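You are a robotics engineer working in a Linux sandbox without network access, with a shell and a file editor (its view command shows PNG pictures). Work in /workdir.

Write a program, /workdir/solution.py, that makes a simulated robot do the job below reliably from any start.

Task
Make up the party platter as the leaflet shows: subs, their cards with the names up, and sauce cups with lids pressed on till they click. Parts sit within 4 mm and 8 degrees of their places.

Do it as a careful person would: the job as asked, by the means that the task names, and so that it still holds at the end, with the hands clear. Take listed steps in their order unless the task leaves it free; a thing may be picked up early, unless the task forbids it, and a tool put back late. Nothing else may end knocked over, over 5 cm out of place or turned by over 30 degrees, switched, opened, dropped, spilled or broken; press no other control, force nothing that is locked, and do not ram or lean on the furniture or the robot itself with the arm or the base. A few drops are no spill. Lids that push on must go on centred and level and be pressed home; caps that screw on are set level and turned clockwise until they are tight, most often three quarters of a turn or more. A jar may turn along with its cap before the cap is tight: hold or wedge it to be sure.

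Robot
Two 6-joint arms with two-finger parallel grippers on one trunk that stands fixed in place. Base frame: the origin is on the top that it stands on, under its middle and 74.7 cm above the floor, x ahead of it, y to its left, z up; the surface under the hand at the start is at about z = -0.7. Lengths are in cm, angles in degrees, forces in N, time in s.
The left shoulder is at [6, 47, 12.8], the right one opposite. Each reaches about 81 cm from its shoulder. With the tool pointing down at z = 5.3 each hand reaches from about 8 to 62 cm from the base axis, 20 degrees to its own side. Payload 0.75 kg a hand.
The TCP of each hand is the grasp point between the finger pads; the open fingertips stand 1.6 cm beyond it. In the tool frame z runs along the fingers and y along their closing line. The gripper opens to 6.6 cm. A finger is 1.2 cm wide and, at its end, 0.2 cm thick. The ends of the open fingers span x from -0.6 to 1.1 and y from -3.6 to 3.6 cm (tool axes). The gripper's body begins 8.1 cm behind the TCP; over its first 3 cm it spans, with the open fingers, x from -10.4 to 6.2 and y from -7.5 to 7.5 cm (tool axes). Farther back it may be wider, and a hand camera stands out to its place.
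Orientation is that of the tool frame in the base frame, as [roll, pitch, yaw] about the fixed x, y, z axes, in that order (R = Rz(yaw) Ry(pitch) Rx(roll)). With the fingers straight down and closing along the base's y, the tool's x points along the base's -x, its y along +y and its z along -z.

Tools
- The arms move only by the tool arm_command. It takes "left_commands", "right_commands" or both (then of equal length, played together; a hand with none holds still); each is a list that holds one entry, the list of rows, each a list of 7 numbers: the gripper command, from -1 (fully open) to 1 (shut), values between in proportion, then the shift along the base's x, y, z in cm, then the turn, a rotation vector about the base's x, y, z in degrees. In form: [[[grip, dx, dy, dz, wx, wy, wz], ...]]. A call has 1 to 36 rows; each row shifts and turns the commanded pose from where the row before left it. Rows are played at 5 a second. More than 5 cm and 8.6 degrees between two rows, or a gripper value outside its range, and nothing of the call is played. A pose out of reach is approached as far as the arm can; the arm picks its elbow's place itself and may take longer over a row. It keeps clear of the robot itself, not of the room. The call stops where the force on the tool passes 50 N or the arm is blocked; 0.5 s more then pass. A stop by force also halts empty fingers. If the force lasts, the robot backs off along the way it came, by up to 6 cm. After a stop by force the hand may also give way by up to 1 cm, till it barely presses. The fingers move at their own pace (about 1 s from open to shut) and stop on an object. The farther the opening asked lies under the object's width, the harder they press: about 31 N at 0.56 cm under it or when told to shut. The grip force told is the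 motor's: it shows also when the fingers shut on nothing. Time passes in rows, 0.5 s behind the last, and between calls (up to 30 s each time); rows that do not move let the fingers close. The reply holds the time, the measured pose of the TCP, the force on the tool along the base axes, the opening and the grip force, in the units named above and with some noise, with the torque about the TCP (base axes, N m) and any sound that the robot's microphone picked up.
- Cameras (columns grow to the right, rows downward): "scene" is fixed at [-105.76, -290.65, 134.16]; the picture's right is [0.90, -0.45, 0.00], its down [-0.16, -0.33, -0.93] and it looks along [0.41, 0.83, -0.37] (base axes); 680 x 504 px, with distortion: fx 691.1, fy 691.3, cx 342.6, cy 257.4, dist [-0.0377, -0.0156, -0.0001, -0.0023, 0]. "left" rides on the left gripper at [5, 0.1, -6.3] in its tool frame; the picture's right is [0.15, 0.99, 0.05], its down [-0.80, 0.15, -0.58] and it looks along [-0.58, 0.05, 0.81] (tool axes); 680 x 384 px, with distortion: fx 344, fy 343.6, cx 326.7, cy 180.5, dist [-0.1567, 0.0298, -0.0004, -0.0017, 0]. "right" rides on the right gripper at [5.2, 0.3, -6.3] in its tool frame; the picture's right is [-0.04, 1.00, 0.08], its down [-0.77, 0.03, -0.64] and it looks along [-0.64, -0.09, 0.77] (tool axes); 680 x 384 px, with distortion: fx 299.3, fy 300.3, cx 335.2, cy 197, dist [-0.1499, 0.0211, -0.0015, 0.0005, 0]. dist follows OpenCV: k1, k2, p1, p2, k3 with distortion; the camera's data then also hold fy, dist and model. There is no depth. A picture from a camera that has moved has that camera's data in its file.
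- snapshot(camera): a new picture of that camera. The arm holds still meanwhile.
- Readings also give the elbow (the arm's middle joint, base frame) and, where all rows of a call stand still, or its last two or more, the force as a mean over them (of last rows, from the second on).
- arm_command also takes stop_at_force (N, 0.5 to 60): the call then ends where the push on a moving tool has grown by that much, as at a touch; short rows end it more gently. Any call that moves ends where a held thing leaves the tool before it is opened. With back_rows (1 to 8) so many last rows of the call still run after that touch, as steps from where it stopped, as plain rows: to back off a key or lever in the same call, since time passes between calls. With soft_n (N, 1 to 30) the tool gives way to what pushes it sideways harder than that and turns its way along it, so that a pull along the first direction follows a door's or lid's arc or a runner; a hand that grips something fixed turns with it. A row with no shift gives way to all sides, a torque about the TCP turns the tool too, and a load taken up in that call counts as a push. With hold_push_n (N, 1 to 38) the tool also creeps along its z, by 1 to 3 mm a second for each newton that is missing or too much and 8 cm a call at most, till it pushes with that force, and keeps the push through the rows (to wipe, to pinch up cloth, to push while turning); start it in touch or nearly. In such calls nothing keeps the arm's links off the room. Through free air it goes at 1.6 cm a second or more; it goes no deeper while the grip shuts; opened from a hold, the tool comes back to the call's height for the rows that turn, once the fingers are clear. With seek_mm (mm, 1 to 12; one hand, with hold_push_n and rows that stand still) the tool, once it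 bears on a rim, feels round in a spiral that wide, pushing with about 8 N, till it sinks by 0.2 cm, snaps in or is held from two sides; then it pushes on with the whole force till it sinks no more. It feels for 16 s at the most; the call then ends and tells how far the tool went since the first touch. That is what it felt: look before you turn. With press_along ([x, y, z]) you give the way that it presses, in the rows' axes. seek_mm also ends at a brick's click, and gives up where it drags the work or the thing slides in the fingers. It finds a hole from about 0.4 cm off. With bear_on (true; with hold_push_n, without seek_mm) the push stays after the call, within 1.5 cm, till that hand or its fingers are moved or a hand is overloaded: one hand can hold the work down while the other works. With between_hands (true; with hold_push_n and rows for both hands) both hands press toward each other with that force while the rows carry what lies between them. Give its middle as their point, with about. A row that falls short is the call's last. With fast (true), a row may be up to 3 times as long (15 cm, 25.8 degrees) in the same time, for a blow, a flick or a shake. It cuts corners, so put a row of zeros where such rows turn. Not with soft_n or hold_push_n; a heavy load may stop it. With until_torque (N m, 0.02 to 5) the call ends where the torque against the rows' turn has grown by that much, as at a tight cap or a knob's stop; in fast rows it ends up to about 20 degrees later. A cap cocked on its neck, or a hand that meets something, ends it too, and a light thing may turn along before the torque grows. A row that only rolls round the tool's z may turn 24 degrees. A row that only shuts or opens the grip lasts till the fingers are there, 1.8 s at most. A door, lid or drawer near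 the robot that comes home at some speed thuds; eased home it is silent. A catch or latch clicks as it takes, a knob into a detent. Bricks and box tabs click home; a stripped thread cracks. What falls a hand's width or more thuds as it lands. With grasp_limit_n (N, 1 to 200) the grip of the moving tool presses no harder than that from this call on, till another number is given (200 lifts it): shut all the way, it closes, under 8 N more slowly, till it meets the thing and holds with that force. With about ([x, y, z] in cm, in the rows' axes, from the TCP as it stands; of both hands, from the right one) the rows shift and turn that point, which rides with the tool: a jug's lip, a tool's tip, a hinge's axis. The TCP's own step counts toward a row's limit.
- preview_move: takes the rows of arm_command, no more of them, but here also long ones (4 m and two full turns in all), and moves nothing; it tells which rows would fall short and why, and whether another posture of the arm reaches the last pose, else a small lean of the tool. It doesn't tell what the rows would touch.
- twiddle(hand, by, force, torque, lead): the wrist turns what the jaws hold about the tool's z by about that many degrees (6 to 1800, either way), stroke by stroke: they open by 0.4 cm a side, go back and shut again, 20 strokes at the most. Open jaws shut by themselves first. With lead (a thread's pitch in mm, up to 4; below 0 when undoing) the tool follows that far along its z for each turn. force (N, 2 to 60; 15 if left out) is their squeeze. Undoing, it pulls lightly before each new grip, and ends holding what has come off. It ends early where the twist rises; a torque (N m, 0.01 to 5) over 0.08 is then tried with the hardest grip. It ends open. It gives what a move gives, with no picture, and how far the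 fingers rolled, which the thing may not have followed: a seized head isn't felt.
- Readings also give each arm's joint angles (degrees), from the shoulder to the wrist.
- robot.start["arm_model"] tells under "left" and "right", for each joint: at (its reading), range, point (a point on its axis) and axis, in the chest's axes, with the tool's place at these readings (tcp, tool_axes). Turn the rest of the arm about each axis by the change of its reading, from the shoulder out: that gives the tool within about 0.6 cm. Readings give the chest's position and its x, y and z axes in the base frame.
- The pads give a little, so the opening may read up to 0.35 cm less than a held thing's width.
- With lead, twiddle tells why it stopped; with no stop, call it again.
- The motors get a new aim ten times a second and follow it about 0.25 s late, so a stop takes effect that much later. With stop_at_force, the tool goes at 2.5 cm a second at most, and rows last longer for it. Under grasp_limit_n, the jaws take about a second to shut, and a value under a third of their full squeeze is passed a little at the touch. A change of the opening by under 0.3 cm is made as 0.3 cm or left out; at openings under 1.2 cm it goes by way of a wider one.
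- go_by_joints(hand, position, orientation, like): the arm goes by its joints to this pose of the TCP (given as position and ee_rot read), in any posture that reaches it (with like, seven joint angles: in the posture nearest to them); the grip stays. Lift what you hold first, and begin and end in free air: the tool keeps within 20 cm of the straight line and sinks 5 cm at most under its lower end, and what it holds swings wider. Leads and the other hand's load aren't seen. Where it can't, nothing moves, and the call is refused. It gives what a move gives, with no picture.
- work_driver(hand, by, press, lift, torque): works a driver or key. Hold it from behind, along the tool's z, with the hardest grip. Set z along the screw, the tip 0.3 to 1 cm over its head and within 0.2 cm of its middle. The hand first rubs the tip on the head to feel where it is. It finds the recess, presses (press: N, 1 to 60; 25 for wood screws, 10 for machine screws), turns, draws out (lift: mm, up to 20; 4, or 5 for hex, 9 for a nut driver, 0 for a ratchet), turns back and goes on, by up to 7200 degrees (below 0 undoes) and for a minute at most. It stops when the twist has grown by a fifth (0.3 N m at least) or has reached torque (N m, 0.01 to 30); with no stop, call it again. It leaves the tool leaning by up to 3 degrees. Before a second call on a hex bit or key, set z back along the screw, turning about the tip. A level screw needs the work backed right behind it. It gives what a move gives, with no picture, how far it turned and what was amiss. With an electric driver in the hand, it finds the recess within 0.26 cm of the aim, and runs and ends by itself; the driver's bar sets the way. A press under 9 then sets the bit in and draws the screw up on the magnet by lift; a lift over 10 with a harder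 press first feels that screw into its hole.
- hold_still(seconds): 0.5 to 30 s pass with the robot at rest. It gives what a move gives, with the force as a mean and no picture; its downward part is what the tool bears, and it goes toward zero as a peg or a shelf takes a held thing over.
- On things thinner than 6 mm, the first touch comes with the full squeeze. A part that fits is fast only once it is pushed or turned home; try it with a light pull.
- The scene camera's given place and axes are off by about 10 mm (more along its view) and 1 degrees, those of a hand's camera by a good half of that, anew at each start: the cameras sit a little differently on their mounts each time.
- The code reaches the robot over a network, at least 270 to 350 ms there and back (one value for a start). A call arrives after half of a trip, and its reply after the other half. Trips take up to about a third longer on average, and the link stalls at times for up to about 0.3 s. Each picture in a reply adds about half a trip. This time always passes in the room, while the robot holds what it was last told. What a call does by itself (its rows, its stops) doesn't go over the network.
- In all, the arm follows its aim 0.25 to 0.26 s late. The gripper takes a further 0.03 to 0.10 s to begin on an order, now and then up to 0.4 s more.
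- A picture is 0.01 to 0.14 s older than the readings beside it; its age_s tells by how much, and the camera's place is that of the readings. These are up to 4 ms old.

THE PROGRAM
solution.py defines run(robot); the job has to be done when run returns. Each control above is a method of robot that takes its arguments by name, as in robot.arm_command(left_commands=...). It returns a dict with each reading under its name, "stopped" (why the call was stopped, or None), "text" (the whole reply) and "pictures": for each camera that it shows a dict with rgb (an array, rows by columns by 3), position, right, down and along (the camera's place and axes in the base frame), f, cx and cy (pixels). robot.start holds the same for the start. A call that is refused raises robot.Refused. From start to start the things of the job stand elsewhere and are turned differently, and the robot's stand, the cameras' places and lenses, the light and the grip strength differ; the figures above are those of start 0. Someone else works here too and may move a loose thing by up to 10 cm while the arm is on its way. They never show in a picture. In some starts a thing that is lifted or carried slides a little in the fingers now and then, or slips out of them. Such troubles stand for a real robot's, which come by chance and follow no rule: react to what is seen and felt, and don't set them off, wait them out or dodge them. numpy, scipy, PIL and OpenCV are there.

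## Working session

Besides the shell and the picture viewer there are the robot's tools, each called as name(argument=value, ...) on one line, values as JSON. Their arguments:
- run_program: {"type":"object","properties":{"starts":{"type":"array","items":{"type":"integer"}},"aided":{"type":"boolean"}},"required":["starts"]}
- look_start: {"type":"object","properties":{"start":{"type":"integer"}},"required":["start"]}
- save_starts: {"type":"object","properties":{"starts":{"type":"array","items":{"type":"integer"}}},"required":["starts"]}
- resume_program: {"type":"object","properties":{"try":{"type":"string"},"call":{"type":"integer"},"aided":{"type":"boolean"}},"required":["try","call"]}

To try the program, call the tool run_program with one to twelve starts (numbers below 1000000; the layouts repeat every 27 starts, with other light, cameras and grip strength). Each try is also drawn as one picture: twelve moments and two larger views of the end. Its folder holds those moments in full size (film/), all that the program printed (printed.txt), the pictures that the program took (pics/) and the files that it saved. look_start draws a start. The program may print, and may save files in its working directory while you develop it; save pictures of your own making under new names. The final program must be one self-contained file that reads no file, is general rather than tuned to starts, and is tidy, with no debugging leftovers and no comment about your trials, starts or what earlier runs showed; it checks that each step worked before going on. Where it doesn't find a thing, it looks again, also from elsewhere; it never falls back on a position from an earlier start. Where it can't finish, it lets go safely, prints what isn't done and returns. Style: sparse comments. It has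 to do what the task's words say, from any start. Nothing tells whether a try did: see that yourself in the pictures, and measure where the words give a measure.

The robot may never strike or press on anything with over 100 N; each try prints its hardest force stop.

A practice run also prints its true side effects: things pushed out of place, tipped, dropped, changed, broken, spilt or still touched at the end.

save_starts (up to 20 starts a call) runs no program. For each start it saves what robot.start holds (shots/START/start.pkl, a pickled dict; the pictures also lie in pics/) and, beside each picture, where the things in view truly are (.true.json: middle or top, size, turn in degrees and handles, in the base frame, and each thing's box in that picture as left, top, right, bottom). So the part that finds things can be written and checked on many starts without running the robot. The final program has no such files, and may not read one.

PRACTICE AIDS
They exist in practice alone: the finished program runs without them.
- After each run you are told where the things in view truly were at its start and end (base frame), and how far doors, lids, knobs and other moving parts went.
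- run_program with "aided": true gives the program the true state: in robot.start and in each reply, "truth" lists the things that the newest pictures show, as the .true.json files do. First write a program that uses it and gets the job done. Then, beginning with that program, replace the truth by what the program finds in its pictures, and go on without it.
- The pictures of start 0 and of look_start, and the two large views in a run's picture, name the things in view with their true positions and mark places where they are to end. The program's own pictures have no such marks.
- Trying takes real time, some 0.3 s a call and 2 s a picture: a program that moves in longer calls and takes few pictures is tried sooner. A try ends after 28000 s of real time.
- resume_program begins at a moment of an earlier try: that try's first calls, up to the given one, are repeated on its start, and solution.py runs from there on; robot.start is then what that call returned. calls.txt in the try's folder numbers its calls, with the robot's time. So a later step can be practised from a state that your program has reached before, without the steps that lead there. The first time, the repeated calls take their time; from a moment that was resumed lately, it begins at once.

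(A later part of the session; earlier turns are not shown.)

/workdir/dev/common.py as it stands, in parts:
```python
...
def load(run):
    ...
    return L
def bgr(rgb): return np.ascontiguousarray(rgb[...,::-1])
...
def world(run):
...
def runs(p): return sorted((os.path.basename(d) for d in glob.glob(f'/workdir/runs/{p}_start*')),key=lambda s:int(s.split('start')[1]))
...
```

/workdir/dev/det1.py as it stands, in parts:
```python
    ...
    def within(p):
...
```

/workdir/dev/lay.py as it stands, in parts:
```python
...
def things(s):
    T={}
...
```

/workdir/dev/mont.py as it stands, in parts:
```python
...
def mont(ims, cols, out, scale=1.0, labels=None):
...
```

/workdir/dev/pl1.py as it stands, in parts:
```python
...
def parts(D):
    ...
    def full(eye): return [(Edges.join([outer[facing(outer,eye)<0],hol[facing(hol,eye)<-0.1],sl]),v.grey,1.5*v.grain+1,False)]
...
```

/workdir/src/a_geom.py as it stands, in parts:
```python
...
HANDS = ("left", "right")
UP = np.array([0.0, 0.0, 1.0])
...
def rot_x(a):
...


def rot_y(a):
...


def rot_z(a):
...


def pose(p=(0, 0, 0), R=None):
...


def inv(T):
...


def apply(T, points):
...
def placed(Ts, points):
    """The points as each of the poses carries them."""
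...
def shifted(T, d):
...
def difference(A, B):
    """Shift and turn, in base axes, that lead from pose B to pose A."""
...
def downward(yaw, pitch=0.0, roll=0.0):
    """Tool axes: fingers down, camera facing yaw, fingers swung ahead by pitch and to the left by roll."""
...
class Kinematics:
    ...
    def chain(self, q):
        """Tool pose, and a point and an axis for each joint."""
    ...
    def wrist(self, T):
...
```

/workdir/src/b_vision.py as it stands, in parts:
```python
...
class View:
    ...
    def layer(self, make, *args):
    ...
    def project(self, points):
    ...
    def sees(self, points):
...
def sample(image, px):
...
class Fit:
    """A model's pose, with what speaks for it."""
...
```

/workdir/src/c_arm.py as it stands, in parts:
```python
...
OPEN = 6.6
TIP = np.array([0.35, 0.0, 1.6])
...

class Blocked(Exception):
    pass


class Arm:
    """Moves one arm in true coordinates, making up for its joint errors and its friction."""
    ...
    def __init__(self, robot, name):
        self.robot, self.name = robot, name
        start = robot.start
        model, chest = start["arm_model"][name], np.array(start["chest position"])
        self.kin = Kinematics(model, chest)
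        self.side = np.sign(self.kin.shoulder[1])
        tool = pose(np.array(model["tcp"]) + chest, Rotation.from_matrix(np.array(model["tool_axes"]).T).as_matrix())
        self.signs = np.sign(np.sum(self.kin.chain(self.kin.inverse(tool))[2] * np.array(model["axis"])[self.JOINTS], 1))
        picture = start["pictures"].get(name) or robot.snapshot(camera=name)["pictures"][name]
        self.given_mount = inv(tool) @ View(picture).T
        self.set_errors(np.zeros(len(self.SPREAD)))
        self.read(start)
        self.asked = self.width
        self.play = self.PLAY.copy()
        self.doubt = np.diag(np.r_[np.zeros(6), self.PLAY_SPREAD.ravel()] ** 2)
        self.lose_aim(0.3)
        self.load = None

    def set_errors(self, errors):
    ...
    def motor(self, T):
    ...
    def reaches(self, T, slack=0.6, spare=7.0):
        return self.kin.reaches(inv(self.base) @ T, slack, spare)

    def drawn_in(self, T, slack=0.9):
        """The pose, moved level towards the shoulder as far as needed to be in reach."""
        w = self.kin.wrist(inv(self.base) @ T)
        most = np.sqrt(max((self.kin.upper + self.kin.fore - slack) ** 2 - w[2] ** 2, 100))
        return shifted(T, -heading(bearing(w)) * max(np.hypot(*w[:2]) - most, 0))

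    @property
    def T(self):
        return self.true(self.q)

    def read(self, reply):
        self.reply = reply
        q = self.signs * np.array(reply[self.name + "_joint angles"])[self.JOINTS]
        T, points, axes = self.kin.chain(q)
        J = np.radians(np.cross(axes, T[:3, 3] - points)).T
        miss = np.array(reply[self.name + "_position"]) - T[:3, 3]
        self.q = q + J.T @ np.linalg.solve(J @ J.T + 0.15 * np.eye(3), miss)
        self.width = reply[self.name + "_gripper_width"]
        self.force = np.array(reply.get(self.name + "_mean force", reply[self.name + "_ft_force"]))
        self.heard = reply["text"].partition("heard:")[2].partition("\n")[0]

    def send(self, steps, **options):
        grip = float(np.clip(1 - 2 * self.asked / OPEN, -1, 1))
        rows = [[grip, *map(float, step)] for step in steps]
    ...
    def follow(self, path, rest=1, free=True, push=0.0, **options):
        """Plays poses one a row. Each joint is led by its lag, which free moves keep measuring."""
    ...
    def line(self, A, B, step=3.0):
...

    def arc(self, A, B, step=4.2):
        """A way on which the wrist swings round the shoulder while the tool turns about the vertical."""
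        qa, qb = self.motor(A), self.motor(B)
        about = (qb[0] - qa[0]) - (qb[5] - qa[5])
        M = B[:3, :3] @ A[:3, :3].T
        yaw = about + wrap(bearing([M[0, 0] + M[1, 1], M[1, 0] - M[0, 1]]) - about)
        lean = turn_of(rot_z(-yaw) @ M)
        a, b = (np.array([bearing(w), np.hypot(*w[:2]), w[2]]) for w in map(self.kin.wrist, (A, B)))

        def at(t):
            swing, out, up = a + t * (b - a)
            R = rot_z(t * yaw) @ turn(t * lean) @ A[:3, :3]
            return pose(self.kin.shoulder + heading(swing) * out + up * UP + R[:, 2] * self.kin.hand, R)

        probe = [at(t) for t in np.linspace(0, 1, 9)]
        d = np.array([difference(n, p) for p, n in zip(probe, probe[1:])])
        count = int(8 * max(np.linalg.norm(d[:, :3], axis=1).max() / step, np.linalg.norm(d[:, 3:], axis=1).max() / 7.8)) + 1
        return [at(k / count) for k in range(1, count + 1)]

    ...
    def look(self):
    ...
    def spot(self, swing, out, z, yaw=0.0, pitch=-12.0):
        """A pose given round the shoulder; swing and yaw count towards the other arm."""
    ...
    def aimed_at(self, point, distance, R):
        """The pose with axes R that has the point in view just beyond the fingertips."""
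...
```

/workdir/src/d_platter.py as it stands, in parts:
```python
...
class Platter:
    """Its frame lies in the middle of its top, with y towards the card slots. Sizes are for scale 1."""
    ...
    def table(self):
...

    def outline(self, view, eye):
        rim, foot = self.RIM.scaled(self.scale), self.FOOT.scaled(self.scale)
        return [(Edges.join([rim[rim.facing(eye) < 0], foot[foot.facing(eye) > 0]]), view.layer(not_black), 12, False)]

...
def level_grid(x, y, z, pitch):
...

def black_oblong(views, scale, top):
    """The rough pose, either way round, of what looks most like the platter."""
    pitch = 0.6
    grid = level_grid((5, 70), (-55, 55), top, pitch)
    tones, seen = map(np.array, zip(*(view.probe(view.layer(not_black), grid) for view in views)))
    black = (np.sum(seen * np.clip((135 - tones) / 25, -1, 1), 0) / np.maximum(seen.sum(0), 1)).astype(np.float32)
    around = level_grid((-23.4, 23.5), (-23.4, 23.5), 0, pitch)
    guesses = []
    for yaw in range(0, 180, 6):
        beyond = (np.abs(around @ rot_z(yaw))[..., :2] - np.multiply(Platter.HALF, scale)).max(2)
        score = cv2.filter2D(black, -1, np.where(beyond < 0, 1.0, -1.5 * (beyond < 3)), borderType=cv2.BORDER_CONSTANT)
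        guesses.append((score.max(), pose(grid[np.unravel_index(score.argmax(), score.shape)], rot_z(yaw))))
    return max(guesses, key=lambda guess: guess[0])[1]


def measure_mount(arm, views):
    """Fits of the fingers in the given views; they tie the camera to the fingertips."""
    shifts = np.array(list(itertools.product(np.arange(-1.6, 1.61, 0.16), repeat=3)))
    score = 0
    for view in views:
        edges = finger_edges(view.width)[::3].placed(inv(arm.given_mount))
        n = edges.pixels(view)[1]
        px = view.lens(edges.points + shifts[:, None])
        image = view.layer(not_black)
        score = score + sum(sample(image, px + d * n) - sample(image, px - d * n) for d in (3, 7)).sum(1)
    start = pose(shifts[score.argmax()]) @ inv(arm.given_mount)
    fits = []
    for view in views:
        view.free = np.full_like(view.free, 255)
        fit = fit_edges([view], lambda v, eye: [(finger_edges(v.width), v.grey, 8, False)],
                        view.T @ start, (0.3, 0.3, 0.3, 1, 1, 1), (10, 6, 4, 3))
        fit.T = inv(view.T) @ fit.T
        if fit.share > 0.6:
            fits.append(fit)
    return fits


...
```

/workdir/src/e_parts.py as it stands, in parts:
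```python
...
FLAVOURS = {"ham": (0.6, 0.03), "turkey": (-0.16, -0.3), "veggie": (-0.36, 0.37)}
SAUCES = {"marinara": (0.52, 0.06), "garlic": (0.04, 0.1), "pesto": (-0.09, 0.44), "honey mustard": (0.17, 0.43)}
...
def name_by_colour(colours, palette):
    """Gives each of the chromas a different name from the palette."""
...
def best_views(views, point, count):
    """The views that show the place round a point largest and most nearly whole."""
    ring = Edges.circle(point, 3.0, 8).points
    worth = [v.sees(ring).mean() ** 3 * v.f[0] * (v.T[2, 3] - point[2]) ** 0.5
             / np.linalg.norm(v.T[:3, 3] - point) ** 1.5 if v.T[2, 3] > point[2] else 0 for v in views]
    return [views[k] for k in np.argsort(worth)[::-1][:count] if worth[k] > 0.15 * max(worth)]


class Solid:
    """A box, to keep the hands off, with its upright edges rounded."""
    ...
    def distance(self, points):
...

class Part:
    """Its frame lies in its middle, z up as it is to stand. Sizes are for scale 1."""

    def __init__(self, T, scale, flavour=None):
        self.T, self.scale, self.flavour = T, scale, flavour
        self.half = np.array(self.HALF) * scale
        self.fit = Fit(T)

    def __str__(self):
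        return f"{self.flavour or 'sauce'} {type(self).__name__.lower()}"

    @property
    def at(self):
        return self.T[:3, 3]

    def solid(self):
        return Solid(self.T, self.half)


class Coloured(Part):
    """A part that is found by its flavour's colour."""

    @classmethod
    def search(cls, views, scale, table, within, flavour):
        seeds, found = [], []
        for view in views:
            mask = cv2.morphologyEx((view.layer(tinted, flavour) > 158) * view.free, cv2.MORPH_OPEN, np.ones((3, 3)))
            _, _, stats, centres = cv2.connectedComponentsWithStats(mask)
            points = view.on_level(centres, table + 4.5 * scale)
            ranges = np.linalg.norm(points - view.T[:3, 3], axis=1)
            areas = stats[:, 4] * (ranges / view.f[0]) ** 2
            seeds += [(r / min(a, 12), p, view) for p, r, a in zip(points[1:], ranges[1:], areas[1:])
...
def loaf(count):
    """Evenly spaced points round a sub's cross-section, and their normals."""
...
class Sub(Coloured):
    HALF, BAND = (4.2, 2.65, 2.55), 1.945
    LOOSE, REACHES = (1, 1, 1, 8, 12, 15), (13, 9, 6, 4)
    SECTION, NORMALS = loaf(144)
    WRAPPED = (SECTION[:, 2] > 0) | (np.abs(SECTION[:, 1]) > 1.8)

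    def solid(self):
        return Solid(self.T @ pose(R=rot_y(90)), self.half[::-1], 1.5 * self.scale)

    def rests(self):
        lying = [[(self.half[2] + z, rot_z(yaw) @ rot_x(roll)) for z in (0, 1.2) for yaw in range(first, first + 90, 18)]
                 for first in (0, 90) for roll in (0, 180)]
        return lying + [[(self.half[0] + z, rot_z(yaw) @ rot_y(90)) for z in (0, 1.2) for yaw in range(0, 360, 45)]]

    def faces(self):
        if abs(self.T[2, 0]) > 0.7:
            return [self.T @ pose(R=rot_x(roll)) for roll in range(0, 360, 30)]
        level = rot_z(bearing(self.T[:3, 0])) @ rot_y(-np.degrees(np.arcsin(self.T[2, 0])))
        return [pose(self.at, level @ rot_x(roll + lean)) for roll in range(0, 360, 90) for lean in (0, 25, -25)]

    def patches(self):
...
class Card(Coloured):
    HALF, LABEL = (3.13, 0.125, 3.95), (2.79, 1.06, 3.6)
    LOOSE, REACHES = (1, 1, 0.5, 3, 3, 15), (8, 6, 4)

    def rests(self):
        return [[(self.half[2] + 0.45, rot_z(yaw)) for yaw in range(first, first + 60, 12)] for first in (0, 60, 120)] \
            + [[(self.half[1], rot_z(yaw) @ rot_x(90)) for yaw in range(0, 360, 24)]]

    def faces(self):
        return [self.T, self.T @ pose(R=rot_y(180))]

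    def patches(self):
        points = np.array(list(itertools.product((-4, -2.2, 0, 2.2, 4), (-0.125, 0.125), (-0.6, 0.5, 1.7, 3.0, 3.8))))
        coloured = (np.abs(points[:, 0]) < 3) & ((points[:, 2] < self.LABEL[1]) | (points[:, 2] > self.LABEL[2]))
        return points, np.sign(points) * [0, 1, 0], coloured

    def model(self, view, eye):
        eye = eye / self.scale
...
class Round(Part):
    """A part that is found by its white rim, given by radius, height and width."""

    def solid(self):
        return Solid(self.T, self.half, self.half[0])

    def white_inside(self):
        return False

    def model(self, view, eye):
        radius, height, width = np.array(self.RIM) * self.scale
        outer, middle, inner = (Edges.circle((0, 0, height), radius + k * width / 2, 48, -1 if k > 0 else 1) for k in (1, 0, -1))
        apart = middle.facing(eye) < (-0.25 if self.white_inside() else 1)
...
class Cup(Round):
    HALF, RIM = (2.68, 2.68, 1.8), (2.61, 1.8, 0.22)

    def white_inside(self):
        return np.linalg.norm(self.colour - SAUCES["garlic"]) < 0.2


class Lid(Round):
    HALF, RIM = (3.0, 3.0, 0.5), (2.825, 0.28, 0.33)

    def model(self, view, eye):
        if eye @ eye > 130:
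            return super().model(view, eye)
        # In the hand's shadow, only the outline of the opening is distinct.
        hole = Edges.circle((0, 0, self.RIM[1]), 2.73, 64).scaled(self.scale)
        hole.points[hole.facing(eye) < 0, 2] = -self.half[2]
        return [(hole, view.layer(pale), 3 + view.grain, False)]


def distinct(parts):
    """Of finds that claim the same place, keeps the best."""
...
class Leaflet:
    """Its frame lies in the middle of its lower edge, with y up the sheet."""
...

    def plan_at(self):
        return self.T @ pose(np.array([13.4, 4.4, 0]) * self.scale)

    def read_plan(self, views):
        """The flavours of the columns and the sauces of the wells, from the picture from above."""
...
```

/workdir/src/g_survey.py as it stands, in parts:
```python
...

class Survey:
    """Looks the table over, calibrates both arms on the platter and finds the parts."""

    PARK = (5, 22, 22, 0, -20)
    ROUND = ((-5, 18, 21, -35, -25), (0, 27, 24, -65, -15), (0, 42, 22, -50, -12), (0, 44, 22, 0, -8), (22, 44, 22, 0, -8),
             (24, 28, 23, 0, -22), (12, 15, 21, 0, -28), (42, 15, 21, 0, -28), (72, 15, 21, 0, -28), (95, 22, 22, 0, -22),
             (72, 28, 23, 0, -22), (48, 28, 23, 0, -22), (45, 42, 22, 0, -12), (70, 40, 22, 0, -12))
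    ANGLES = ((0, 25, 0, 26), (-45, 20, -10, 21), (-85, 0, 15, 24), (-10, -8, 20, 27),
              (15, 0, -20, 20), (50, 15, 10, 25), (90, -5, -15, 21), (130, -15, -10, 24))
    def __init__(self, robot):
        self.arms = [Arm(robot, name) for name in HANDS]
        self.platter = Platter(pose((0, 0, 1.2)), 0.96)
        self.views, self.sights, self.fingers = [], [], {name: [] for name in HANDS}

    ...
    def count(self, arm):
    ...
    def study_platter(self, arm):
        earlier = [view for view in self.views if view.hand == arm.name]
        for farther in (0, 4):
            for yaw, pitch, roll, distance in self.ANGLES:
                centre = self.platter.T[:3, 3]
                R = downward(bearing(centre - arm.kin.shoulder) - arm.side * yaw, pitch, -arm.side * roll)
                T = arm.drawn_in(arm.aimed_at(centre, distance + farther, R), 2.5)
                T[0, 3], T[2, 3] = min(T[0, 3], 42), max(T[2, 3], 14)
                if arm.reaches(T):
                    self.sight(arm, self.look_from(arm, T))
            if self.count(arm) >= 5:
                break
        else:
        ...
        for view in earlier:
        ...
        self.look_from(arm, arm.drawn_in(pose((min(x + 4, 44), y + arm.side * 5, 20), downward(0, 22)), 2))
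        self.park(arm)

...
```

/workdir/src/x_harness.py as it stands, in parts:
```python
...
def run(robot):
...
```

```bash
cd /workdir; cat > dev/ed.py <<'E'
def sub(f,a,b,n=1):
    f='/workdir/src/'+f; t=open(f).read(); assert t.count(a)==n,(f,a,t.count(a)); open(f,'w').write(t.replace(a,b))
def between(f,a,b,new):
    f='/workdir/src/'+f; t=open(f).read(); assert t.count(a)==1,(f,a,t.count(a)); i=t.index(a); j=t.index(b,i+1) if b else len(t); open(f,'w').write(t[:i]+new+t[j:])
E
cd dev; python3 - <<'E'
from ed import *
between('d_platter.py','def black_oblong(','def measure_mount','''def find_oblong(grid, likeness, half):
    """The pose, either way round, of the oblong that best covers where likeness is above zero."""
    pitch = grid[1, 0, 0] - grid[0, 0, 0]
    span = (-39 * pitch, 39.5 * pitch)
    around, guesses = level_grid(span, span, 0, pitch), []
    for yaw in range(0, 180, 6):
        beyond = (np.abs(around @ rot_z(yaw))[..., :2] - half).max(2)
        score = cv2.filter2D(likeness.astype(np.float32), -1, np.where(beyond < 0, 1.0, -1.5 * (beyond < 3)),
                             borderType=cv2.BORDER_CONSTANT)
        guesses.append((score.max(), pose(grid[np.unravel_index(score.argmax(), score.shape)], rot_z(yaw))))
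    return max(guesses, key=lambda guess: guess[0])[1]


def black_oblong(views, scale, top):
    grid = level_grid((5, 70), (-55, 55), top, 0.6)
    tones, seen = map(np.array, zip(*(view.probe(view.layer(not_black), grid) for view in views)))
    black = np.sum(seen * np.clip((135 - tones) / 25, -1, 1), 0) / np.maximum(seen.sum(0), 1)
    return find_oblong(grid, black, np.multiply(Platter.HALF, scale))


''')
sub('e_parts.py','''        self.fit = Fit(T)

    def __str__''','''        self.fit = Fit(T)
        self.seat = None

    def __str__''')
sub('e_parts.py','''    def solid(self):
        return Solid(self.T, self.half)
''','''    @property
    def opening(self):
        return min(2 * self.half[1] + 2.0, OPEN)

    def solid(self):
        return Solid(self.T, self.half)

    def turns(self):
        return np.array([pose(R=rot_z(yaw)) for yaw in range(0, 360, self.ALIKE)])
''')
sub('e_parts.py','''class Part:
''','''def pinch(point, R, depth):
    """The tool's pose that has the point between its pads, that far beyond the TCP."""
    return pose(point, R) @ pose((-TIP[0], 0, -depth))


class Part:
''')
sub('e_parts.py','''    """A part that is found by its flavour's colour."""
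''','''    """A part that is found by its flavour's colour."""

    ALIKE = 180
''')
sub('e_parts.py','''    SECTION, NORMALS = loaf(144)
''','''    SQUEEZE, STANDOFF, PLAY = 4.5, 5.0, (0.6, 0.6, 0.6, 8, 5, 5)
    SECTION, NORMALS = loaf(144)
''')
sub('e_parts.py','''    def rests(self):
        lying''','''    def grasps(self):
        return np.array([pinch((0, 0, 0), rot_x(roll) @ downward(0, pitch), 0.8)
                         for roll in (0, 90) for pitch in range(-180, 180, 9)])

    def rests(self):
        lying''')
sub('e_parts.py','''(8, 6, 4)

    def rests(self):''','''(8, 6, 4)
    SQUEEZE, STANDOFF, PLAY = 200, 3.4, (0.5, 0.5, 0.3, 2, 2, 5)

    def grasps(self):
        return np.array([pinch((-pitch / 27 * self.scale, 0, self.half[2] - 1.3), downward(0, pitch), 0.8)
                         for pitch in range(-45, 46, 9)])

    def rests(self):''')
sub('e_parts.py','''given by radius, height and width."""
''','''given by radius, height and width."""

    ALIKE, SQUEEZE, PLAY = 15, 4.5, (0.6, 0.6, 0.2, 0.5, 0.5, 0.01)
''')
sub('e_parts.py','''(2.61, 1.8, 0.22)
''','''(2.61, 1.8, 0.22)
    STANDOFF = 3.0

    def grasps(self):
        return np.array([pinch((0, 0, self.half[2] - 0.15), downward(0, pitch), 0) for pitch in range(-45, 46, 9)])
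''')
sub('e_parts.py','''(2.825, 0.28, 0.33)
''','''(2.825, 0.28, 0.33)
    STANDOFF = 2.0

    def grasps(self):
        return np.array([pinch((0, 0, 0.22 - self.half[2] + abs(pitch) / 130), downward(0, pitch), TIP[2])
                         for pitch in range(-36, 37, 9)])
''')
open('/workdir/src/e_parts.py','a').write('''

def find_board(views, platter, leaflet):
    """The white cutting board beside the platter, with a margin."""
    grid = level_grid((5, 65), (-65, 65), platter.table + 1.2, 0.6)
    tones, seen = map(np.array, zip(*(view.probe(view.layer(whitest), grid) for view in views)))
    white = np.sum(seen * np.clip((tones - 170) / 60, -1, 1), 0) / np.maximum(seen.sum(0), 1)
    beside = np.linalg.norm(grid - platter.T[:3, 3], axis=2) < 52
    return Solid(find_oblong(grid, np.where(beside & ~leaflet.hides(grid), white, -1), (11.7, 13.2)), (13.5, 15, 3))
''')
sub('e_parts.py','''    def plan_at(self):''','''    def hides(self, points):
        local = apply(inv(self.T), points)
        return (np.abs(local[..., 0]) < self.WIDTH * self.scale / 2) & (local[..., 2] < 1)

    def plan_at(self):''')
sub('d_platter.py','''    def outline(self, view, eye):''','''    def solid(self):
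        half = np.array([*self.HALF, self.HEIGHT / 2]) * self.scale
        return Solid(self.T @ pose(-half[2] * UP), half)

    def outline(self, view, eye):''')
sub('c_arm.py','''class Blocked(Exception):''','''def hand_spheres(width):
    """Rows of centre and radius that cover the fingers, the body and its cameras."""
    finger = [(0.36, 0.45, 0.08, 1.5, 0.1), (0.28, 0.52, 0.41, 0.5, 0.31), (0.15, 0.65, 0.82, -1.0, 0.58),
              (0.0, 0.8, 1.22, -2.5, 0.9), (0.0, 1.45, 1.75, -4.7, 1.4), (0.0, 0.8, 1.75, -6.5, 1.4)]
    return np.array([(x + i * dx, j * (y + width / 2), z, r) for x, dx, y, z, r in finger for i in (1, -1) for j in (1, -1)]
                    + [(x, y, -8.7, 1.7) for x in (-1, 1) for y in (-6.4, -3.2, 0, 3.2, 6.4)]
                    + [(5.1, 0, -8, 2.3), (-9.2, 0, -11.7, 3.2), (-7.3, 0, -12.3, 3.0), (-0.7, 0, -11.5, 3.7),
                       (0, 0, -16, 4.7), (0, 0, -20, 5.0)])


class Mishap(Exception):
    pass


class Blocked(Mishap):''')
sub('c_arm.py','''        self.load = None
''','''        self.load = self.hold = None
''')
sub('c_arm.py','''    def read(self, reply):
''','''    def spheres(self, Ts, width=None, loaded=True):
        """Centres, for each of the poses, and radii of spheres round the hand, its load and the forearm."""
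        spheres = hand_spheres(width or max(self.width, self.asked))
        if self.load and loaded:
            corners = apply(self.hold @ inv(self.load.T), self.load.solid().corners()[::2])
            spheres = np.r_[spheres, np.c_[corners, np.zeros(len(corners))]]
        out = self.kin.wrist(Ts)[:, None]
        forearm = self.kin.shoulder + out * (1 - np.outer([0.12, 0.24, 0.36], [1, 1, 0]))
        return np.hstack([placed(Ts, spheres[:, :3]), forearm]), np.r_[spheres[:, 3], 4, 4, 4]

    def solids(self):
        points = self.kin.chain(self.q)[1]
        fore = pose((points[2] + points[3]) / 2, rot_z(self.q[0]) @ rot_y(self.q[1] + self.q[2]))
        return [Solid(self.T @ pose((0, 0, -3)), (2.4, self.width / 2 + 2.5, 4.6), 2),
                Solid(self.T @ pose((0, 0, -9)), (6.6, 7.7, 2.3), 6), Solid(self.T @ pose((-8, 0, -12)), (4, 2.6, 2.8), 2),
                Solid(self.T @ pose((0, 0, -17)), (4.5, 4.5, 7.5), 4), Solid(fore, (4.5, 4.5, self.kin.fore / 2 + 3), 4)]

    def read(self, reply):
''')
sub('c_arm.py','''    def arc(self, A, B, step=4.2):''','''    def arc(self, A, B, inward=0.0, step=4.2):''')
sub('c_arm.py','''            swing, out, up = a + t * (b - a)
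''','''            swing, out, up = a + t * (b - a) - [0, 4 * t * (1 - t) * inward, 0]
''')
E
cat > ../src/f_plan.py <<'E'


# ---------------------------------------------------------------- planning

class Failure(Exception):
    pass


def gaps(points, radii, solids):
    """For each set of spheres and each solid, the least distance between them, up to 6."""
    found = np.full((len(points), len(solids)), 6.0)
    low, high = points - radii[:, None] - 6, points + radii[:, None] + 6
    lowest, highest = low.min(1), high.max(1)
    for k, solid in enumerate(solids):
        extent = np.abs(solid.T[:3, :3]) @ solid.half
        near = np.all((lowest < solid.T[:3, 3] + extent) & (highest > solid.T[:3, 3] - extent), 1)
        if near.any():
            found[near, k] = np.minimum((solid.distance(points[near]) - radii).min(1), 6)
    return found


def backed(T, by):
    return T @ pose(-by * UP)


class Leg:
    """One pick and put. Without a stop, the part is handed to the other arm."""

    COST = 4.0

    def __init__(self, cost, part, arm, grasp, stop, last):
        self.cost, self.part, self.arm, self.grasp, self.stop, self.last = cost, part, arm, grasp, stop, last


class Planner:
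    """Knows what stands where, and finds grasps, ways and places to look from."""

    PARK = (-4, 22, 22, 0, -20)

    def __init__(self, robot):
        self.arms = [Arm(robot, name) for name in HANDS]
        self.platter = Platter(pose((0, 0, 1.2)), 0.96)
        self.parts, self.fixtures, self.rack, self.board = [], [], None, None

    def other(self, arm):
        return self.arms[arm is self.arms[0]]

    def robot_solids(self):
        return [Solid(pose(), (5.5, 5.5, 5), 5.5), Solid(pose(), (3.5, 3.5, 70), 3.5)] + [
            Solid(pose(arm.kin.shoulder * [1, 1, 0]), half, rounding)
            for arm in self.arms for half, rounding in (((10.5, 11, 0.1), 0), ((8, 8, 15), 8))]

    def fences(self):
        """The room's walls may stand anywhere beyond the things."""
        far = np.array([part.at for part in self.parts] + [(64, 53, 0), (64, -56, 0)])
        return [Solid(pose(way * ((far @ way).max() + 60)), (50, 50, 90) + 99 * np.abs(np.cross(way, UP)))
                for way in map(heading, (0, 90, -90))]

    def obstacles(self, but=None):
        loose = [part.solid() for part in self.parts if part is not but and all(part is not arm.load for arm in self.arms)]
        return loose + [self.platter.solid()] + self.fixtures + [self.rack] * bool(self.rack)

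    def strain(self, arm, Ts, part=None, width=None, margin=0.0):
        """How awkward each pose of the hand is; infinite where it can't be had."""
        cost = np.full(len(Ts), np.inf)
        ok = Ts[:, 2, 2] < -0.55
        for probe in (Ts, shifted(Ts, 3 * UP), backed(Ts, 5)):
            if ok.any():
                ok[ok] = arm.reaches(probe[ok], 0.8, 10.0)
        if ok.any():
            Ts = Ts[ok]
            points, radii = arm.spheres(Ts, width, loaded=part is None)
            room = np.c_[gaps(points, radii, self.obstacles(part)),
                         (points[..., 2] - radii)[:, radii > 1].min(1) - self.platter.table] - margin
            lean = np.degrees(np.arccos(np.clip(-Ts[:, 2, 2], -1, 1)))
            cost[ok] = (lean / 32) ** 2 + 5 * np.minimum(Ts[:, 2, 0], 0) ** 2 + (arm.motor(Ts)[:, 5] / 220) ** 2 \
                + np.exp((np.linalg.norm(arm.kin.wrist(Ts), axis=1) - 60) / 1.5) \
                + np.where(room < -0.6, np.inf, 2 * np.exp(-np.maximum(room, -1) / 0.35)).sum(1)
        return cost

    def grip_costs(self, part, poses, width):
        """By pose of the part, arm, grasp and turn that leaves the part looking alike."""
        Ts = np.array(poses)[:, None, None] @ part.turns() @ part.grasps()[:, None]
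        return np.stack([self.strain(arm, Ts.reshape(-1, 4, 4), part, width).reshape(Ts.shape[:3]) for arm in self.arms], 1)

    def stops(self, part):
        """Poses in which the part can be set down on its way."""
        if isinstance(part, Card):
            return []
        spots = level_grid((9, 50), (-42, 42.1), self.platter.table, 1.5).reshape(-1, 3)
        room = np.min([solid.distance(spots * [1, 1, 0] + solid.T[2, 3] * UP * (solid.T[2, 3] < 6))
                       for solid in self.obstacles(part) + [self.board]], 0) - np.hypot(*part.half[:2])
        chosen = []
        for k in np.argsort(np.abs(spots[:, 1]) / 3 - np.minimum(room, 3)):
            if room[k] > 0.5 and len(chosen) < 12 and all(
                    np.linalg.norm(spots[k] - spot) > 4 + abs(spot[1]) / 6 for spot in chosen):
                chosen.append(spots[k])
        if isinstance(part, Round):
            return [pose(spot + part.half[2] * UP) for spot in chosen]
        lying = [pose(part.half[2] * UP, rot_z(yaw)) for yaw in range(0, 180, 22)]
        on_end = [pose(part.half[0] * UP, rot_z(yaw) @ rot_y(90)) for yaw in range(0, 360, 30)]
        over_wells = [self.platter.T @ pose(np.multiply(well, part.scale)) @ lying[0] for well in Platter.WELLS]
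        return [shifted(T, spot) for spot in chosen for T in lying + on_end * int(part.T[2, 2] < 0.8)] + [
            T for T in over_wells if all(other.solid().distance(T[:3, 3]) > 4.3 * part.scale for other in self.parts)]

    def route(self, part, goal):
        """The first leg of the best way to bring the part to the goal."""
        here = self.grip_costs(part, [part.T], part.opening)[0]
        first, stops = here.min(2), [goal]
        there = self.grip_costs(part, stops, part.opening - 0.6).min(3)
        if (first + there).min() > Leg.COST + 1 and (more := self.stops(part)):
            stops += more
            there = np.r_[there, self.grip_costs(part, more, part.opening).min(3)]
        to_go = np.r_[0, np.full(len(stops) - 1, np.inf)]
        for _ in range(3):
            onward = (there + to_go[:, None, None]).min(0)
            to_go[1:] = Leg.COST + (there + onward).min((1, 2))[1:]
        totals = first + there + to_go[:, None, None]
        if isinstance(part, Card):
            aslant = np.where(part.grasps()[:, 2, 2] > -0.75, 0, np.inf)
            totals = np.r_[totals, [first + aslant + Leg.COST + (there[0] + aslant).min(1)[::-1, None]]]
            stops.append(None)
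        stop, arm, grasp = np.unravel_index(totals.argmin(), totals.shape)
        return Leg(totals.min(), part, self.arms[arm], part.turns()[here[arm, grasp].argmin()] @ part.grasps()[grasp],
                   stops[stop], stop == 0)

    def raised(self, arm, T, level):
        points, radii = arm.spheres(T[None])
        return arm.drawn_in(shifted(T, max(level - (points[0, :, 2] - radii).min(), 0) * UP), 0.7)

    def travel(self, arm, T):
        """Goes up, over the things and down."""
        solids = self.obstacles() + self.other(arm).solids()
        tops = [part.solid().corners()[:, 2].max() for part in self.parts
                if part.seat is None and part is not arm.load and not isinstance(part, Card)]
        level, ways = max(tops + [self.platter.table + 3.5]) + 2.0, []
        for higher, inward in ((0, 0), (2.5, 0), (5.5, 0), (2.5, 7), (5.5, 7), (9, 0), (5.5, 14), (9, 14), (5.5, -8), (9, 22)):
            A, B = (self.raised(arm, end, level + higher) for end in (arm.T, T))
            over = np.array([A] + arm.arc(A, B, inward))
            room = gaps(*arm.spheres(over), solids).min(1)
            ways.append((np.sum(np.maximum(2 - room, 0) ** 2) + 5 * np.sum(~arm.reaches(over, 0.3, 3.0)) + 0.1 * len(ways), over))
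            if ways[-1][0] < 0.1 * len(ways):
                break
        over = min(ways, key=lambda way: way[0])[1]
        ends = [[arm.drawn_in(P, 0.5) for P in arm.line(end, pose([*end[:2, 3], top[2, 3]], end), 2.0)]
                for end, top in ((arm.T, over[0]), (T, over[-1]))]
        arm.follow(ends[0] + list(over) + ends[1][::-1] + [T])

    def vantage(self, arm, point, distance, dislike=None, margin=2.0):
        """A pose from which the hand's camera shows the point. dislike gives further costs of poses."""
        Ts = np.array([arm.aimed_at(point, distance * farther, downward(yaw, pitch)) for farther in (1, 1.35, 1.8)
                       for yaw in range(0, 360, 20) for pitch in (-28, -12, 0, 15, 30)])
        cost = self.strain(arm, Ts, margin=margin) / 3 + np.repeat([0, 1, 2.5], len(Ts) // 3)
        cost += np.exp(5 - 1.3 * gaps(*arm.spheres(Ts), self.other(arm).solids()).min(1))
        cost += np.abs(arm.motor(Ts) - arm.q).max(1) / 300 + (dislike(Ts) if dislike else 0)
        return Ts[cost.argmin()], cost.min()

    def park(self, arm):
        if np.linalg.norm(difference(arm.T, arm.spot(*self.PARK))) > 8:
            self.travel(arm, arm.spot(*self.PARK))
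E
```

```text
(no output)
```

```bash
cd /workdir/dev; python3 - <<'E'
from ed import *
sub('f_plan.py','self.parts, self.fixtures, self.rack, self.board = [], [], None, None','self.parts, self.fixtures, self.rack, self.board = [], [], {}, None')
sub('f_plan.py','self.fixtures + [self.rack] * bool(self.rack)','self.fixtures + list(self.rack.values()) + self.fences()')
sub('e_parts.py','''    def faces(self):
        return [self.T, self.T @ pose(R=rot_y(180))]
''','''    def faces(self):
        return [self.T, self.T @ pose(R=rot_y(180))]

    def share_of_rack(self):
        return Solid(self.T @ pose((0.4 - self.half[2]) * UP), np.array([4.3, 2.2, 0.85]) * self.scale)
''')
between('g_survey.py','class Failure(Exception)','class Survey','')
between('g_survey.py','class Survey:','    ROUND =','''class Survey(Planner):
    """Looks the table over, calibrates both arms on the platter and finds the parts."""

    WANTED = [(Sub, f, 2) for f in FLAVOURS] + [(Card, f, 1) for f in FLAVOURS] + [(Cup, None, 4), (Lid, None, 4)]
''')
between('g_survey.py','        self.arms = [Arm(robot','        self.views, self.sights','        super().__init__(robot)\n')
sub('g_survey.py','''    def park(self, arm):''','''    def swing_back(self, arm):''')
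sub('g_survey.py','self.park(arm)','self.swing_back(arm)',2)
open('/workdir/src/g_survey.py','a').write('''        self.leaflet = Leaflet(self.views, self.platter)
        self.fixtures = self.robot_solids() + [self.leaflet.solid()]
        self.board = find_board(self.views, self.platter, self.leaflet)

    def on_table(self, point):
        near = min(np.hypot(*(point - arm.kin.shoulder)[:2]) for arm in self.arms) < 76
        return near and point[0] > -8 and not self.leaflet.hides(point)

    def search(self, kind, flavour, views, within=lambda point: True):
        return kind.search(views, self.platter.scale, self.platter.table, lambda p: self.on_table(p) and within(p), flavour)

    def look_round(self, variant):
        """New pictures of the whole table."""
        views = []
        for arm in self.arms:
            self.park(self.other(arm))
            for swing, out, z, yaw, pitch in self.ROUND:
                T = arm.spot(swing + 5 * variant, out + 3 * (-1) ** variant, z, yaw + 20 * (-1) ** variant, pitch)
                if self.strain(arm, T[None])[0] < 6:
                    self.travel(arm, T)
                    views.append(arm.look())
        return views

    def count_parts(self):
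        found = distinct([part for kind, flavour, _ in self.WANTED for part in self.search(kind, flavour, self.views)])
        self.parts = sum(([part for part in found if isinstance(part, kind) and part.flavour == flavour][:number]
                          for kind, flavour, number in self.WANTED), [])
        self.rack = {part: part.share_of_rack() for part in self.parts if isinstance(part, Card)}
        if cups := [part for part in self.parts if isinstance(part, Cup)]:
            for cup, sauce in zip(cups, name_by_colour([cup.colour for cup in cups], SAUCES)):
                cup.flavour = sauce
        return len(self.parts) == sum(number for _, _, number in self.WANTED)

    def take_stock(self):
        for variant in (1, 2, 3):
            if self.count_parts() or variant == 3:
                break
            self.views += self.look_round(variant)

    def look_at(self, point, distance, dislike=None, arm=None):
        """A picture of the place, by the given arm or else by the one that gets there best."""
        arm = arm or min(self.arms, key=lambda a: np.linalg.norm(point - a.kin.shoulder))
        if not self.other(arm).load:
            self.park(self.other(arm))
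        T, cost = self.vantage(arm, point, distance, dislike)
        if cost > 60:
            raise Mishap("there is nowhere to look from")
        self.travel(arm, T)
        return arm.look()

    def read_leaflet(self):
        plan = self.leaflet.read_plan(self.views)
        for distance, arm in itertools.product((22, 30), self.arms[::-1]):
            if not plan:
                view = self.look_at(self.leaflet.plan_at()[:3, 3], distance, lambda Ts: 4 * Ts[:, 0, 0], arm)
                plan = self.leaflet.read_plan([view])
        if not plan:
            raise Failure("the leaflet can't be read")
        return plan
''')
E
cat > stock.py <<'E'
from common import *
import multiprocessing as mp, time
cv2.setNumThreads(1)
def one(run):
    L,arms,views,pl=world(run); r=type('R',(),{})(); r.start=L['start']
    j=Survey(r); j.arms,j.views,j.platter=arms,views,pl
    j.leaflet=Leaflet(views,pl); j.fixtures=j.robot_solids()+[j.leaflet.solid()]; j.board=find_board(views,pl,j.leaflet)
    ok=j.count_parts()
    grid=level_grid((-15,85),(-90,90),pl.table+1,0.4)
    best=np.full(grid.shape[:2],1e9); im=np.zeros(grid.shape,np.uint8)
    for v in views:
        d=np.linalg.norm((grid-v.T[:3,3])[...,:2],axis=-1)/v.T[2,3]; k=v.sees(grid)&(d<best)
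        im[k]=sample(v.rgb,v.project(grid))[k]; best[k]=d[k]
    im=bgr(im[::-1,::-1])
    for s in j.obstacles()+[j.board]:
        P=s.corners(); cv2.polylines(im,[cv2.convexHull(np.c_[(90-P[:,1])/.4,(85-P[:,0])/.4].astype(np.int32))],True,(255,255,0))
    j.views=[]
    for a in j.arms: a.robot=None; a.reply=None
    os.makedirs('/tmp/stock',exist_ok=True); pickle.dump(j,open(f'/tmp/stock/{run.split("start")[1]}.pkl','wb'))
    print(run,ok,flush=True)
    return im
if __name__=='__main__':
    R=[r for r in runs('01[3456]') if r!='014_start9']
    with mp.Pool(2) as pool: mont(pool.map(one,R),4,'/tmp/m.png',1,[r.split('start')[1] for r in R])
E
time python3 stock.py | tr '\n' ' '
```

```text
016_start0 False 013_start4 True 013_start1 True 013_start5 True 013_start2 True 013_start6 True 013_start8 True 013_start7 True 014_start11 True 014_start14 True 014_start12 True 014_start15 True 014_start13 True 014_start16 True 015_start18 True 014_start17 True 015_start22 True 015_start19 True 015_start24 True 015_start20 True 015_start25 True 015_start21 True 015_start26 True 013_start27 True 015_start77 True 014_start91 True multiprocessing.pool.RemoteTraceback: 
"""
Traceback (most recent call last):
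  File "/workdir/dev/stock.py", line 8, in one
    ok=j.count_parts()
  File "/workdir/src/g_survey.py", line 104, in count_parts
    found = distinct([part for kind, flavour, _ in self.WANTED for part in self.search(kind, flavour, self.views)])
                                                                           ~~~~~~~~~~~^^^^^^^^^^^^^^^^^^^^^^^^^^^
  File "/workdir/src/g_survey.py", line 89, in search
    return kind.search(views, self.platter.scale, self.platter.table, lambda p: self.on_table(p) and within(p), flavour)
           ~~~~~~~~~~~^^^^^^^^^^^^^^^^^^^^^^^^^^^^^^^^^^^^^^^^^^^^^^^^^^^^^^^^^^^^^^^^^^^^^^^^^^^^^^^^^^^^^^^^^^^^^^^^^^
  File "/workdir/src/e_parts.py", line 127, in search
    if part.home_in(best_views(views, point, 5), table) > 0.55 and within(part.at):
       ~~~~~~~~~~~~^^^^^^^^^^^^^^^^^^^^^^^^^^^^^^^^^^^^
  File "/workdir/src/e_parts.py", line 151, in home_in
    scores = self.agreement(views, Ts)
  File "/workdir/src/e_parts.py", line 140, in agreement
    explained = there[:, coloured].sum(1)
                ~~~~~^^^^^^^^^^^^^
TypeError: 'int' object is not subscriptable
"""

The above exception was the direct cause of the following exception:

Traceback (most recent call last):
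  File "/workdir/dev/stock.py", line 24, in <module>
    with mp.Pool(2) as pool: mont(pool.map(one,R),4,'/tmp/m.png',1,[r.split('start')[1] for r in R])
                                  ~~~~~~~~^^^^^^^
TypeError: 'int' object is not subscriptable

real	6m16.227s
user	11m6.771s
sys	0m8.785s
```

View /tmp/m.png

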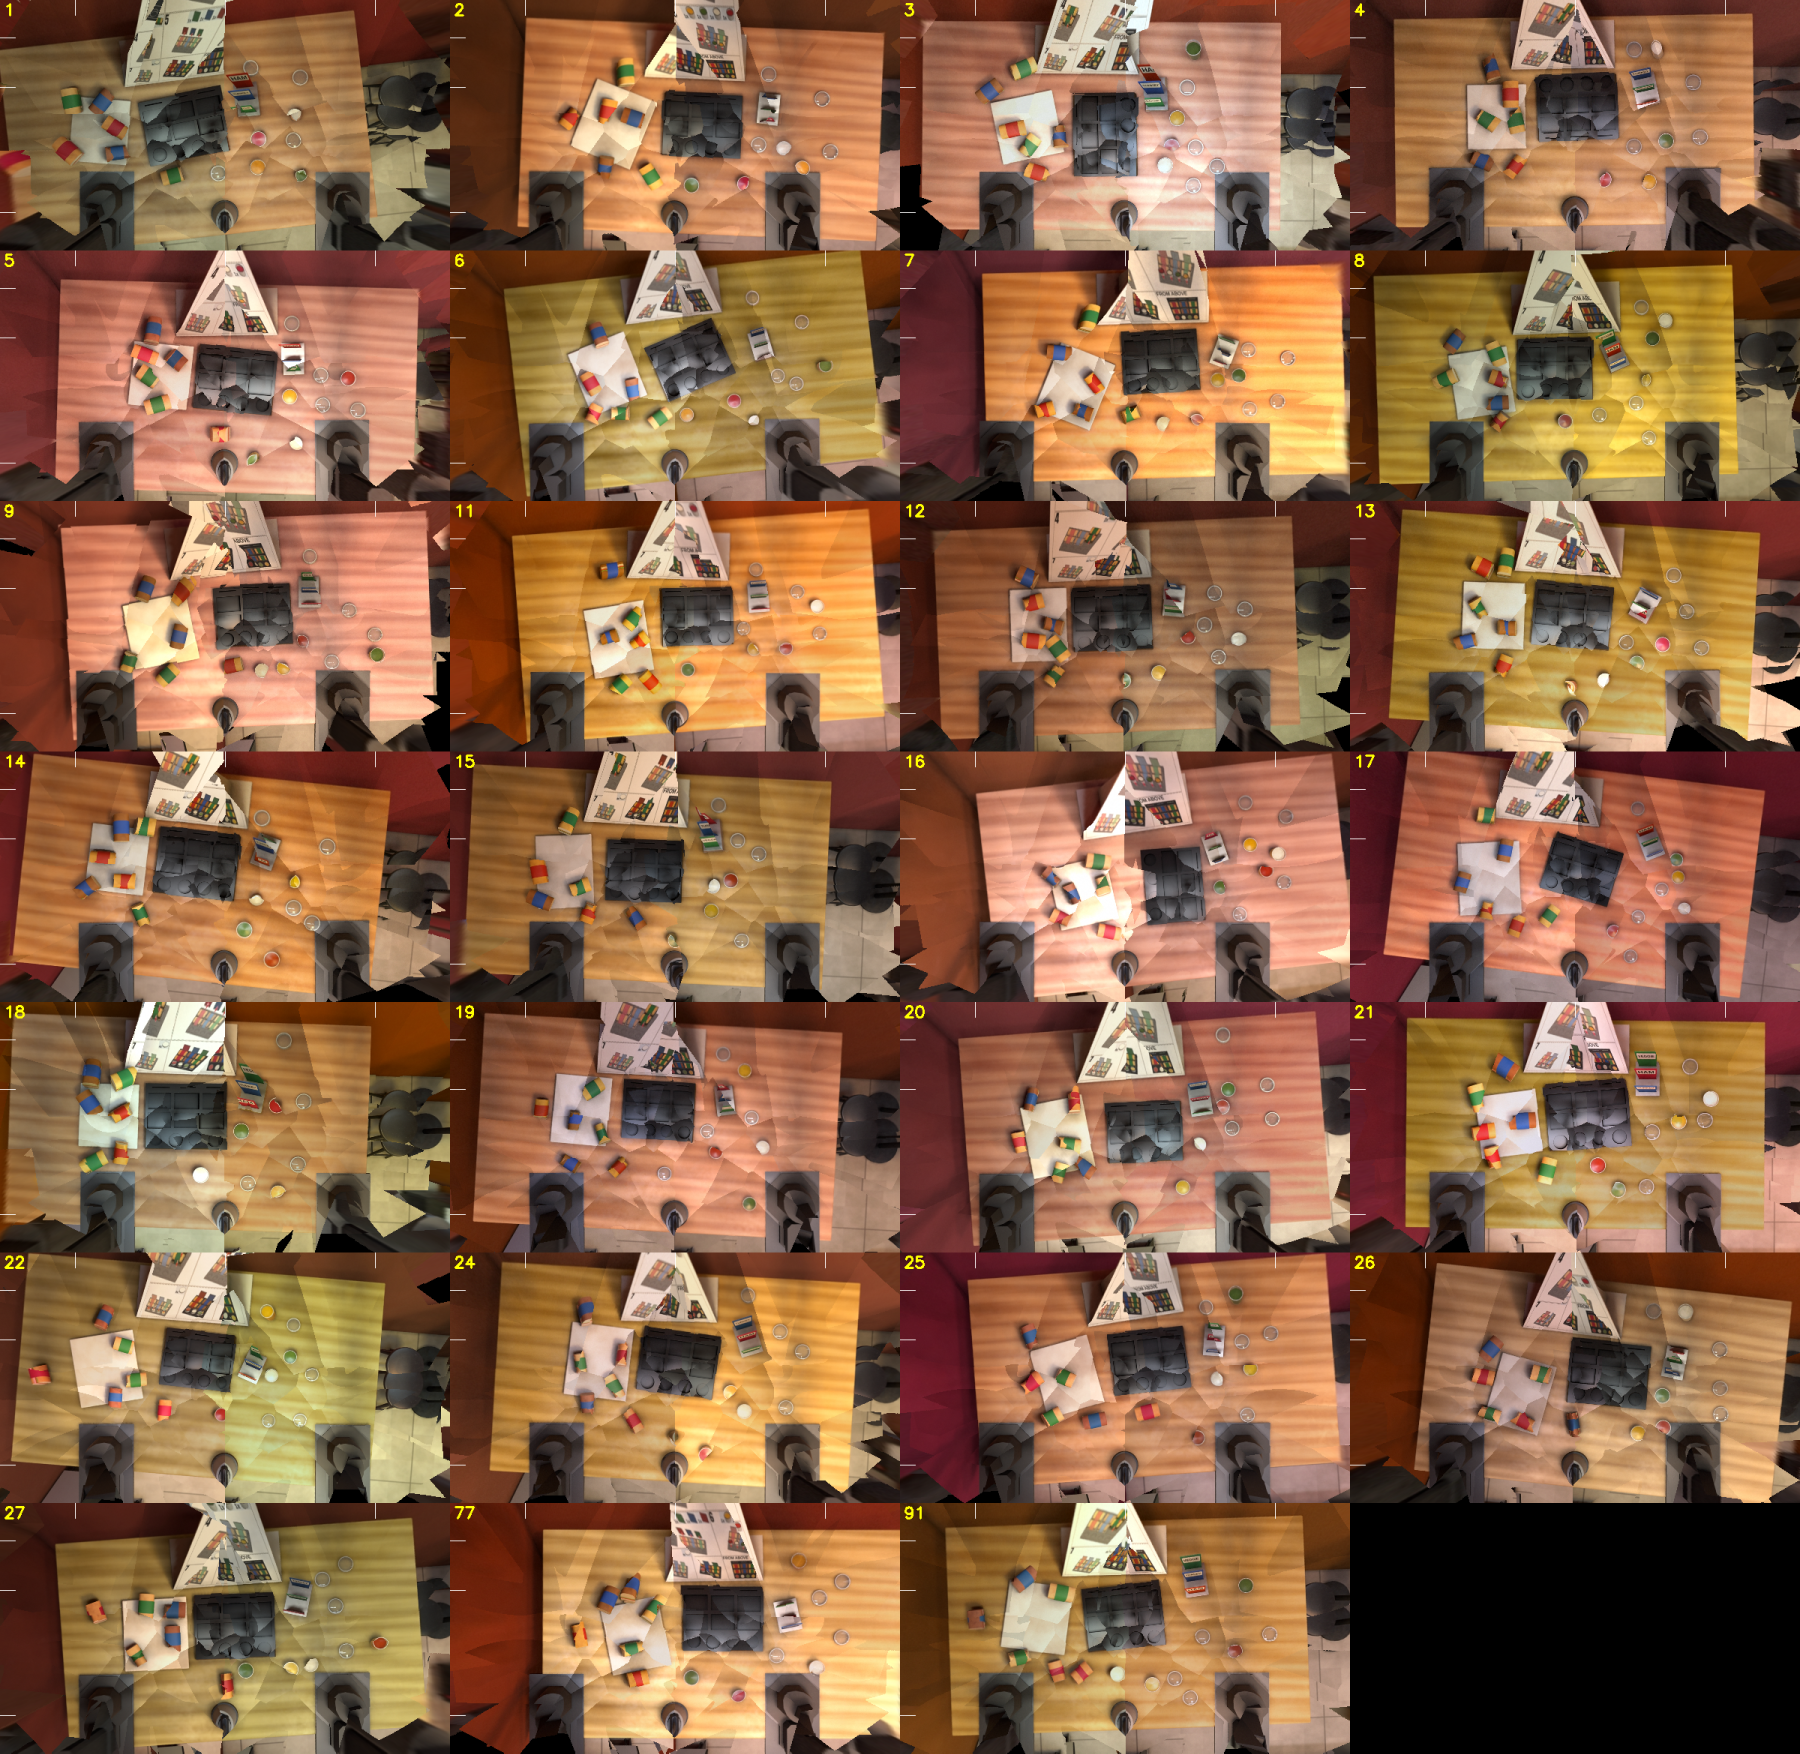

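```bash
cd /workdir/dev; python3 - <<'E'
from ed import *
sub('e_parts.py','if worth[k] > 0.15 * max(worth)]','if worth[k] >= 0.15 * max(worth)]')
t=open('stock.py').read()
t=t.replace("    ok=j.count_parts()\n","""    f=f'/tmp/stock/{run.split("start")[1]}.pkl'
    if os.path.exists(f) and not os.environ.get('NEW'): o=pickle.load(open(f,'rb')); j.parts,j.rack=o.parts,o.rack; ok=len(j.parts)
    else: ok=j.count_parts()
    if len(j.parts)<17: print([(str(p),p.at.round()) for p in j.parts])
""").replace("4,'/tmp/m.png',1,","5,'/tmp/m.png',0.75,")
open('stock.py','w').write(t)
E
time python3 stock.py | grep -v " 17$"
```

```text
[('ham sub', array([44., 44.,  2.])), ('ham sub', array([13., -1.,  2.])), ('turkey sub', array([41., 21.,  3.])), ('turkey sub', array([31., 21.,  3.])), ('veggie sub', array([24., 35.,  3.])), ('veggie sub', array([43., 31.,  3.])), ('ham card', array([ 42., -29.,   4.])), ('turkey card', array([ 51., -30.,   3.])), ('veggie card', array([ 47., -29.,   3.])), ('pesto cup', array([18., -9.,  1.])), ('honey mustard cup', array([ 19., -26.,   1.])), ('marinara cup', array([ 29., -61.,   1.])), ('sauce lid', array([ 44., -44.,  -0.])), ('sauce lid', array([ 60., -48.,  -0.])), ('sauce lid', array([ 26., -49.,  -0.])), ('sauce lid', array([ 54., -39.,  -0.]))]
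016_start0 16
013_start3 True
real	1m0.522s
user	1m43.963s
sys	0m6.832s
```

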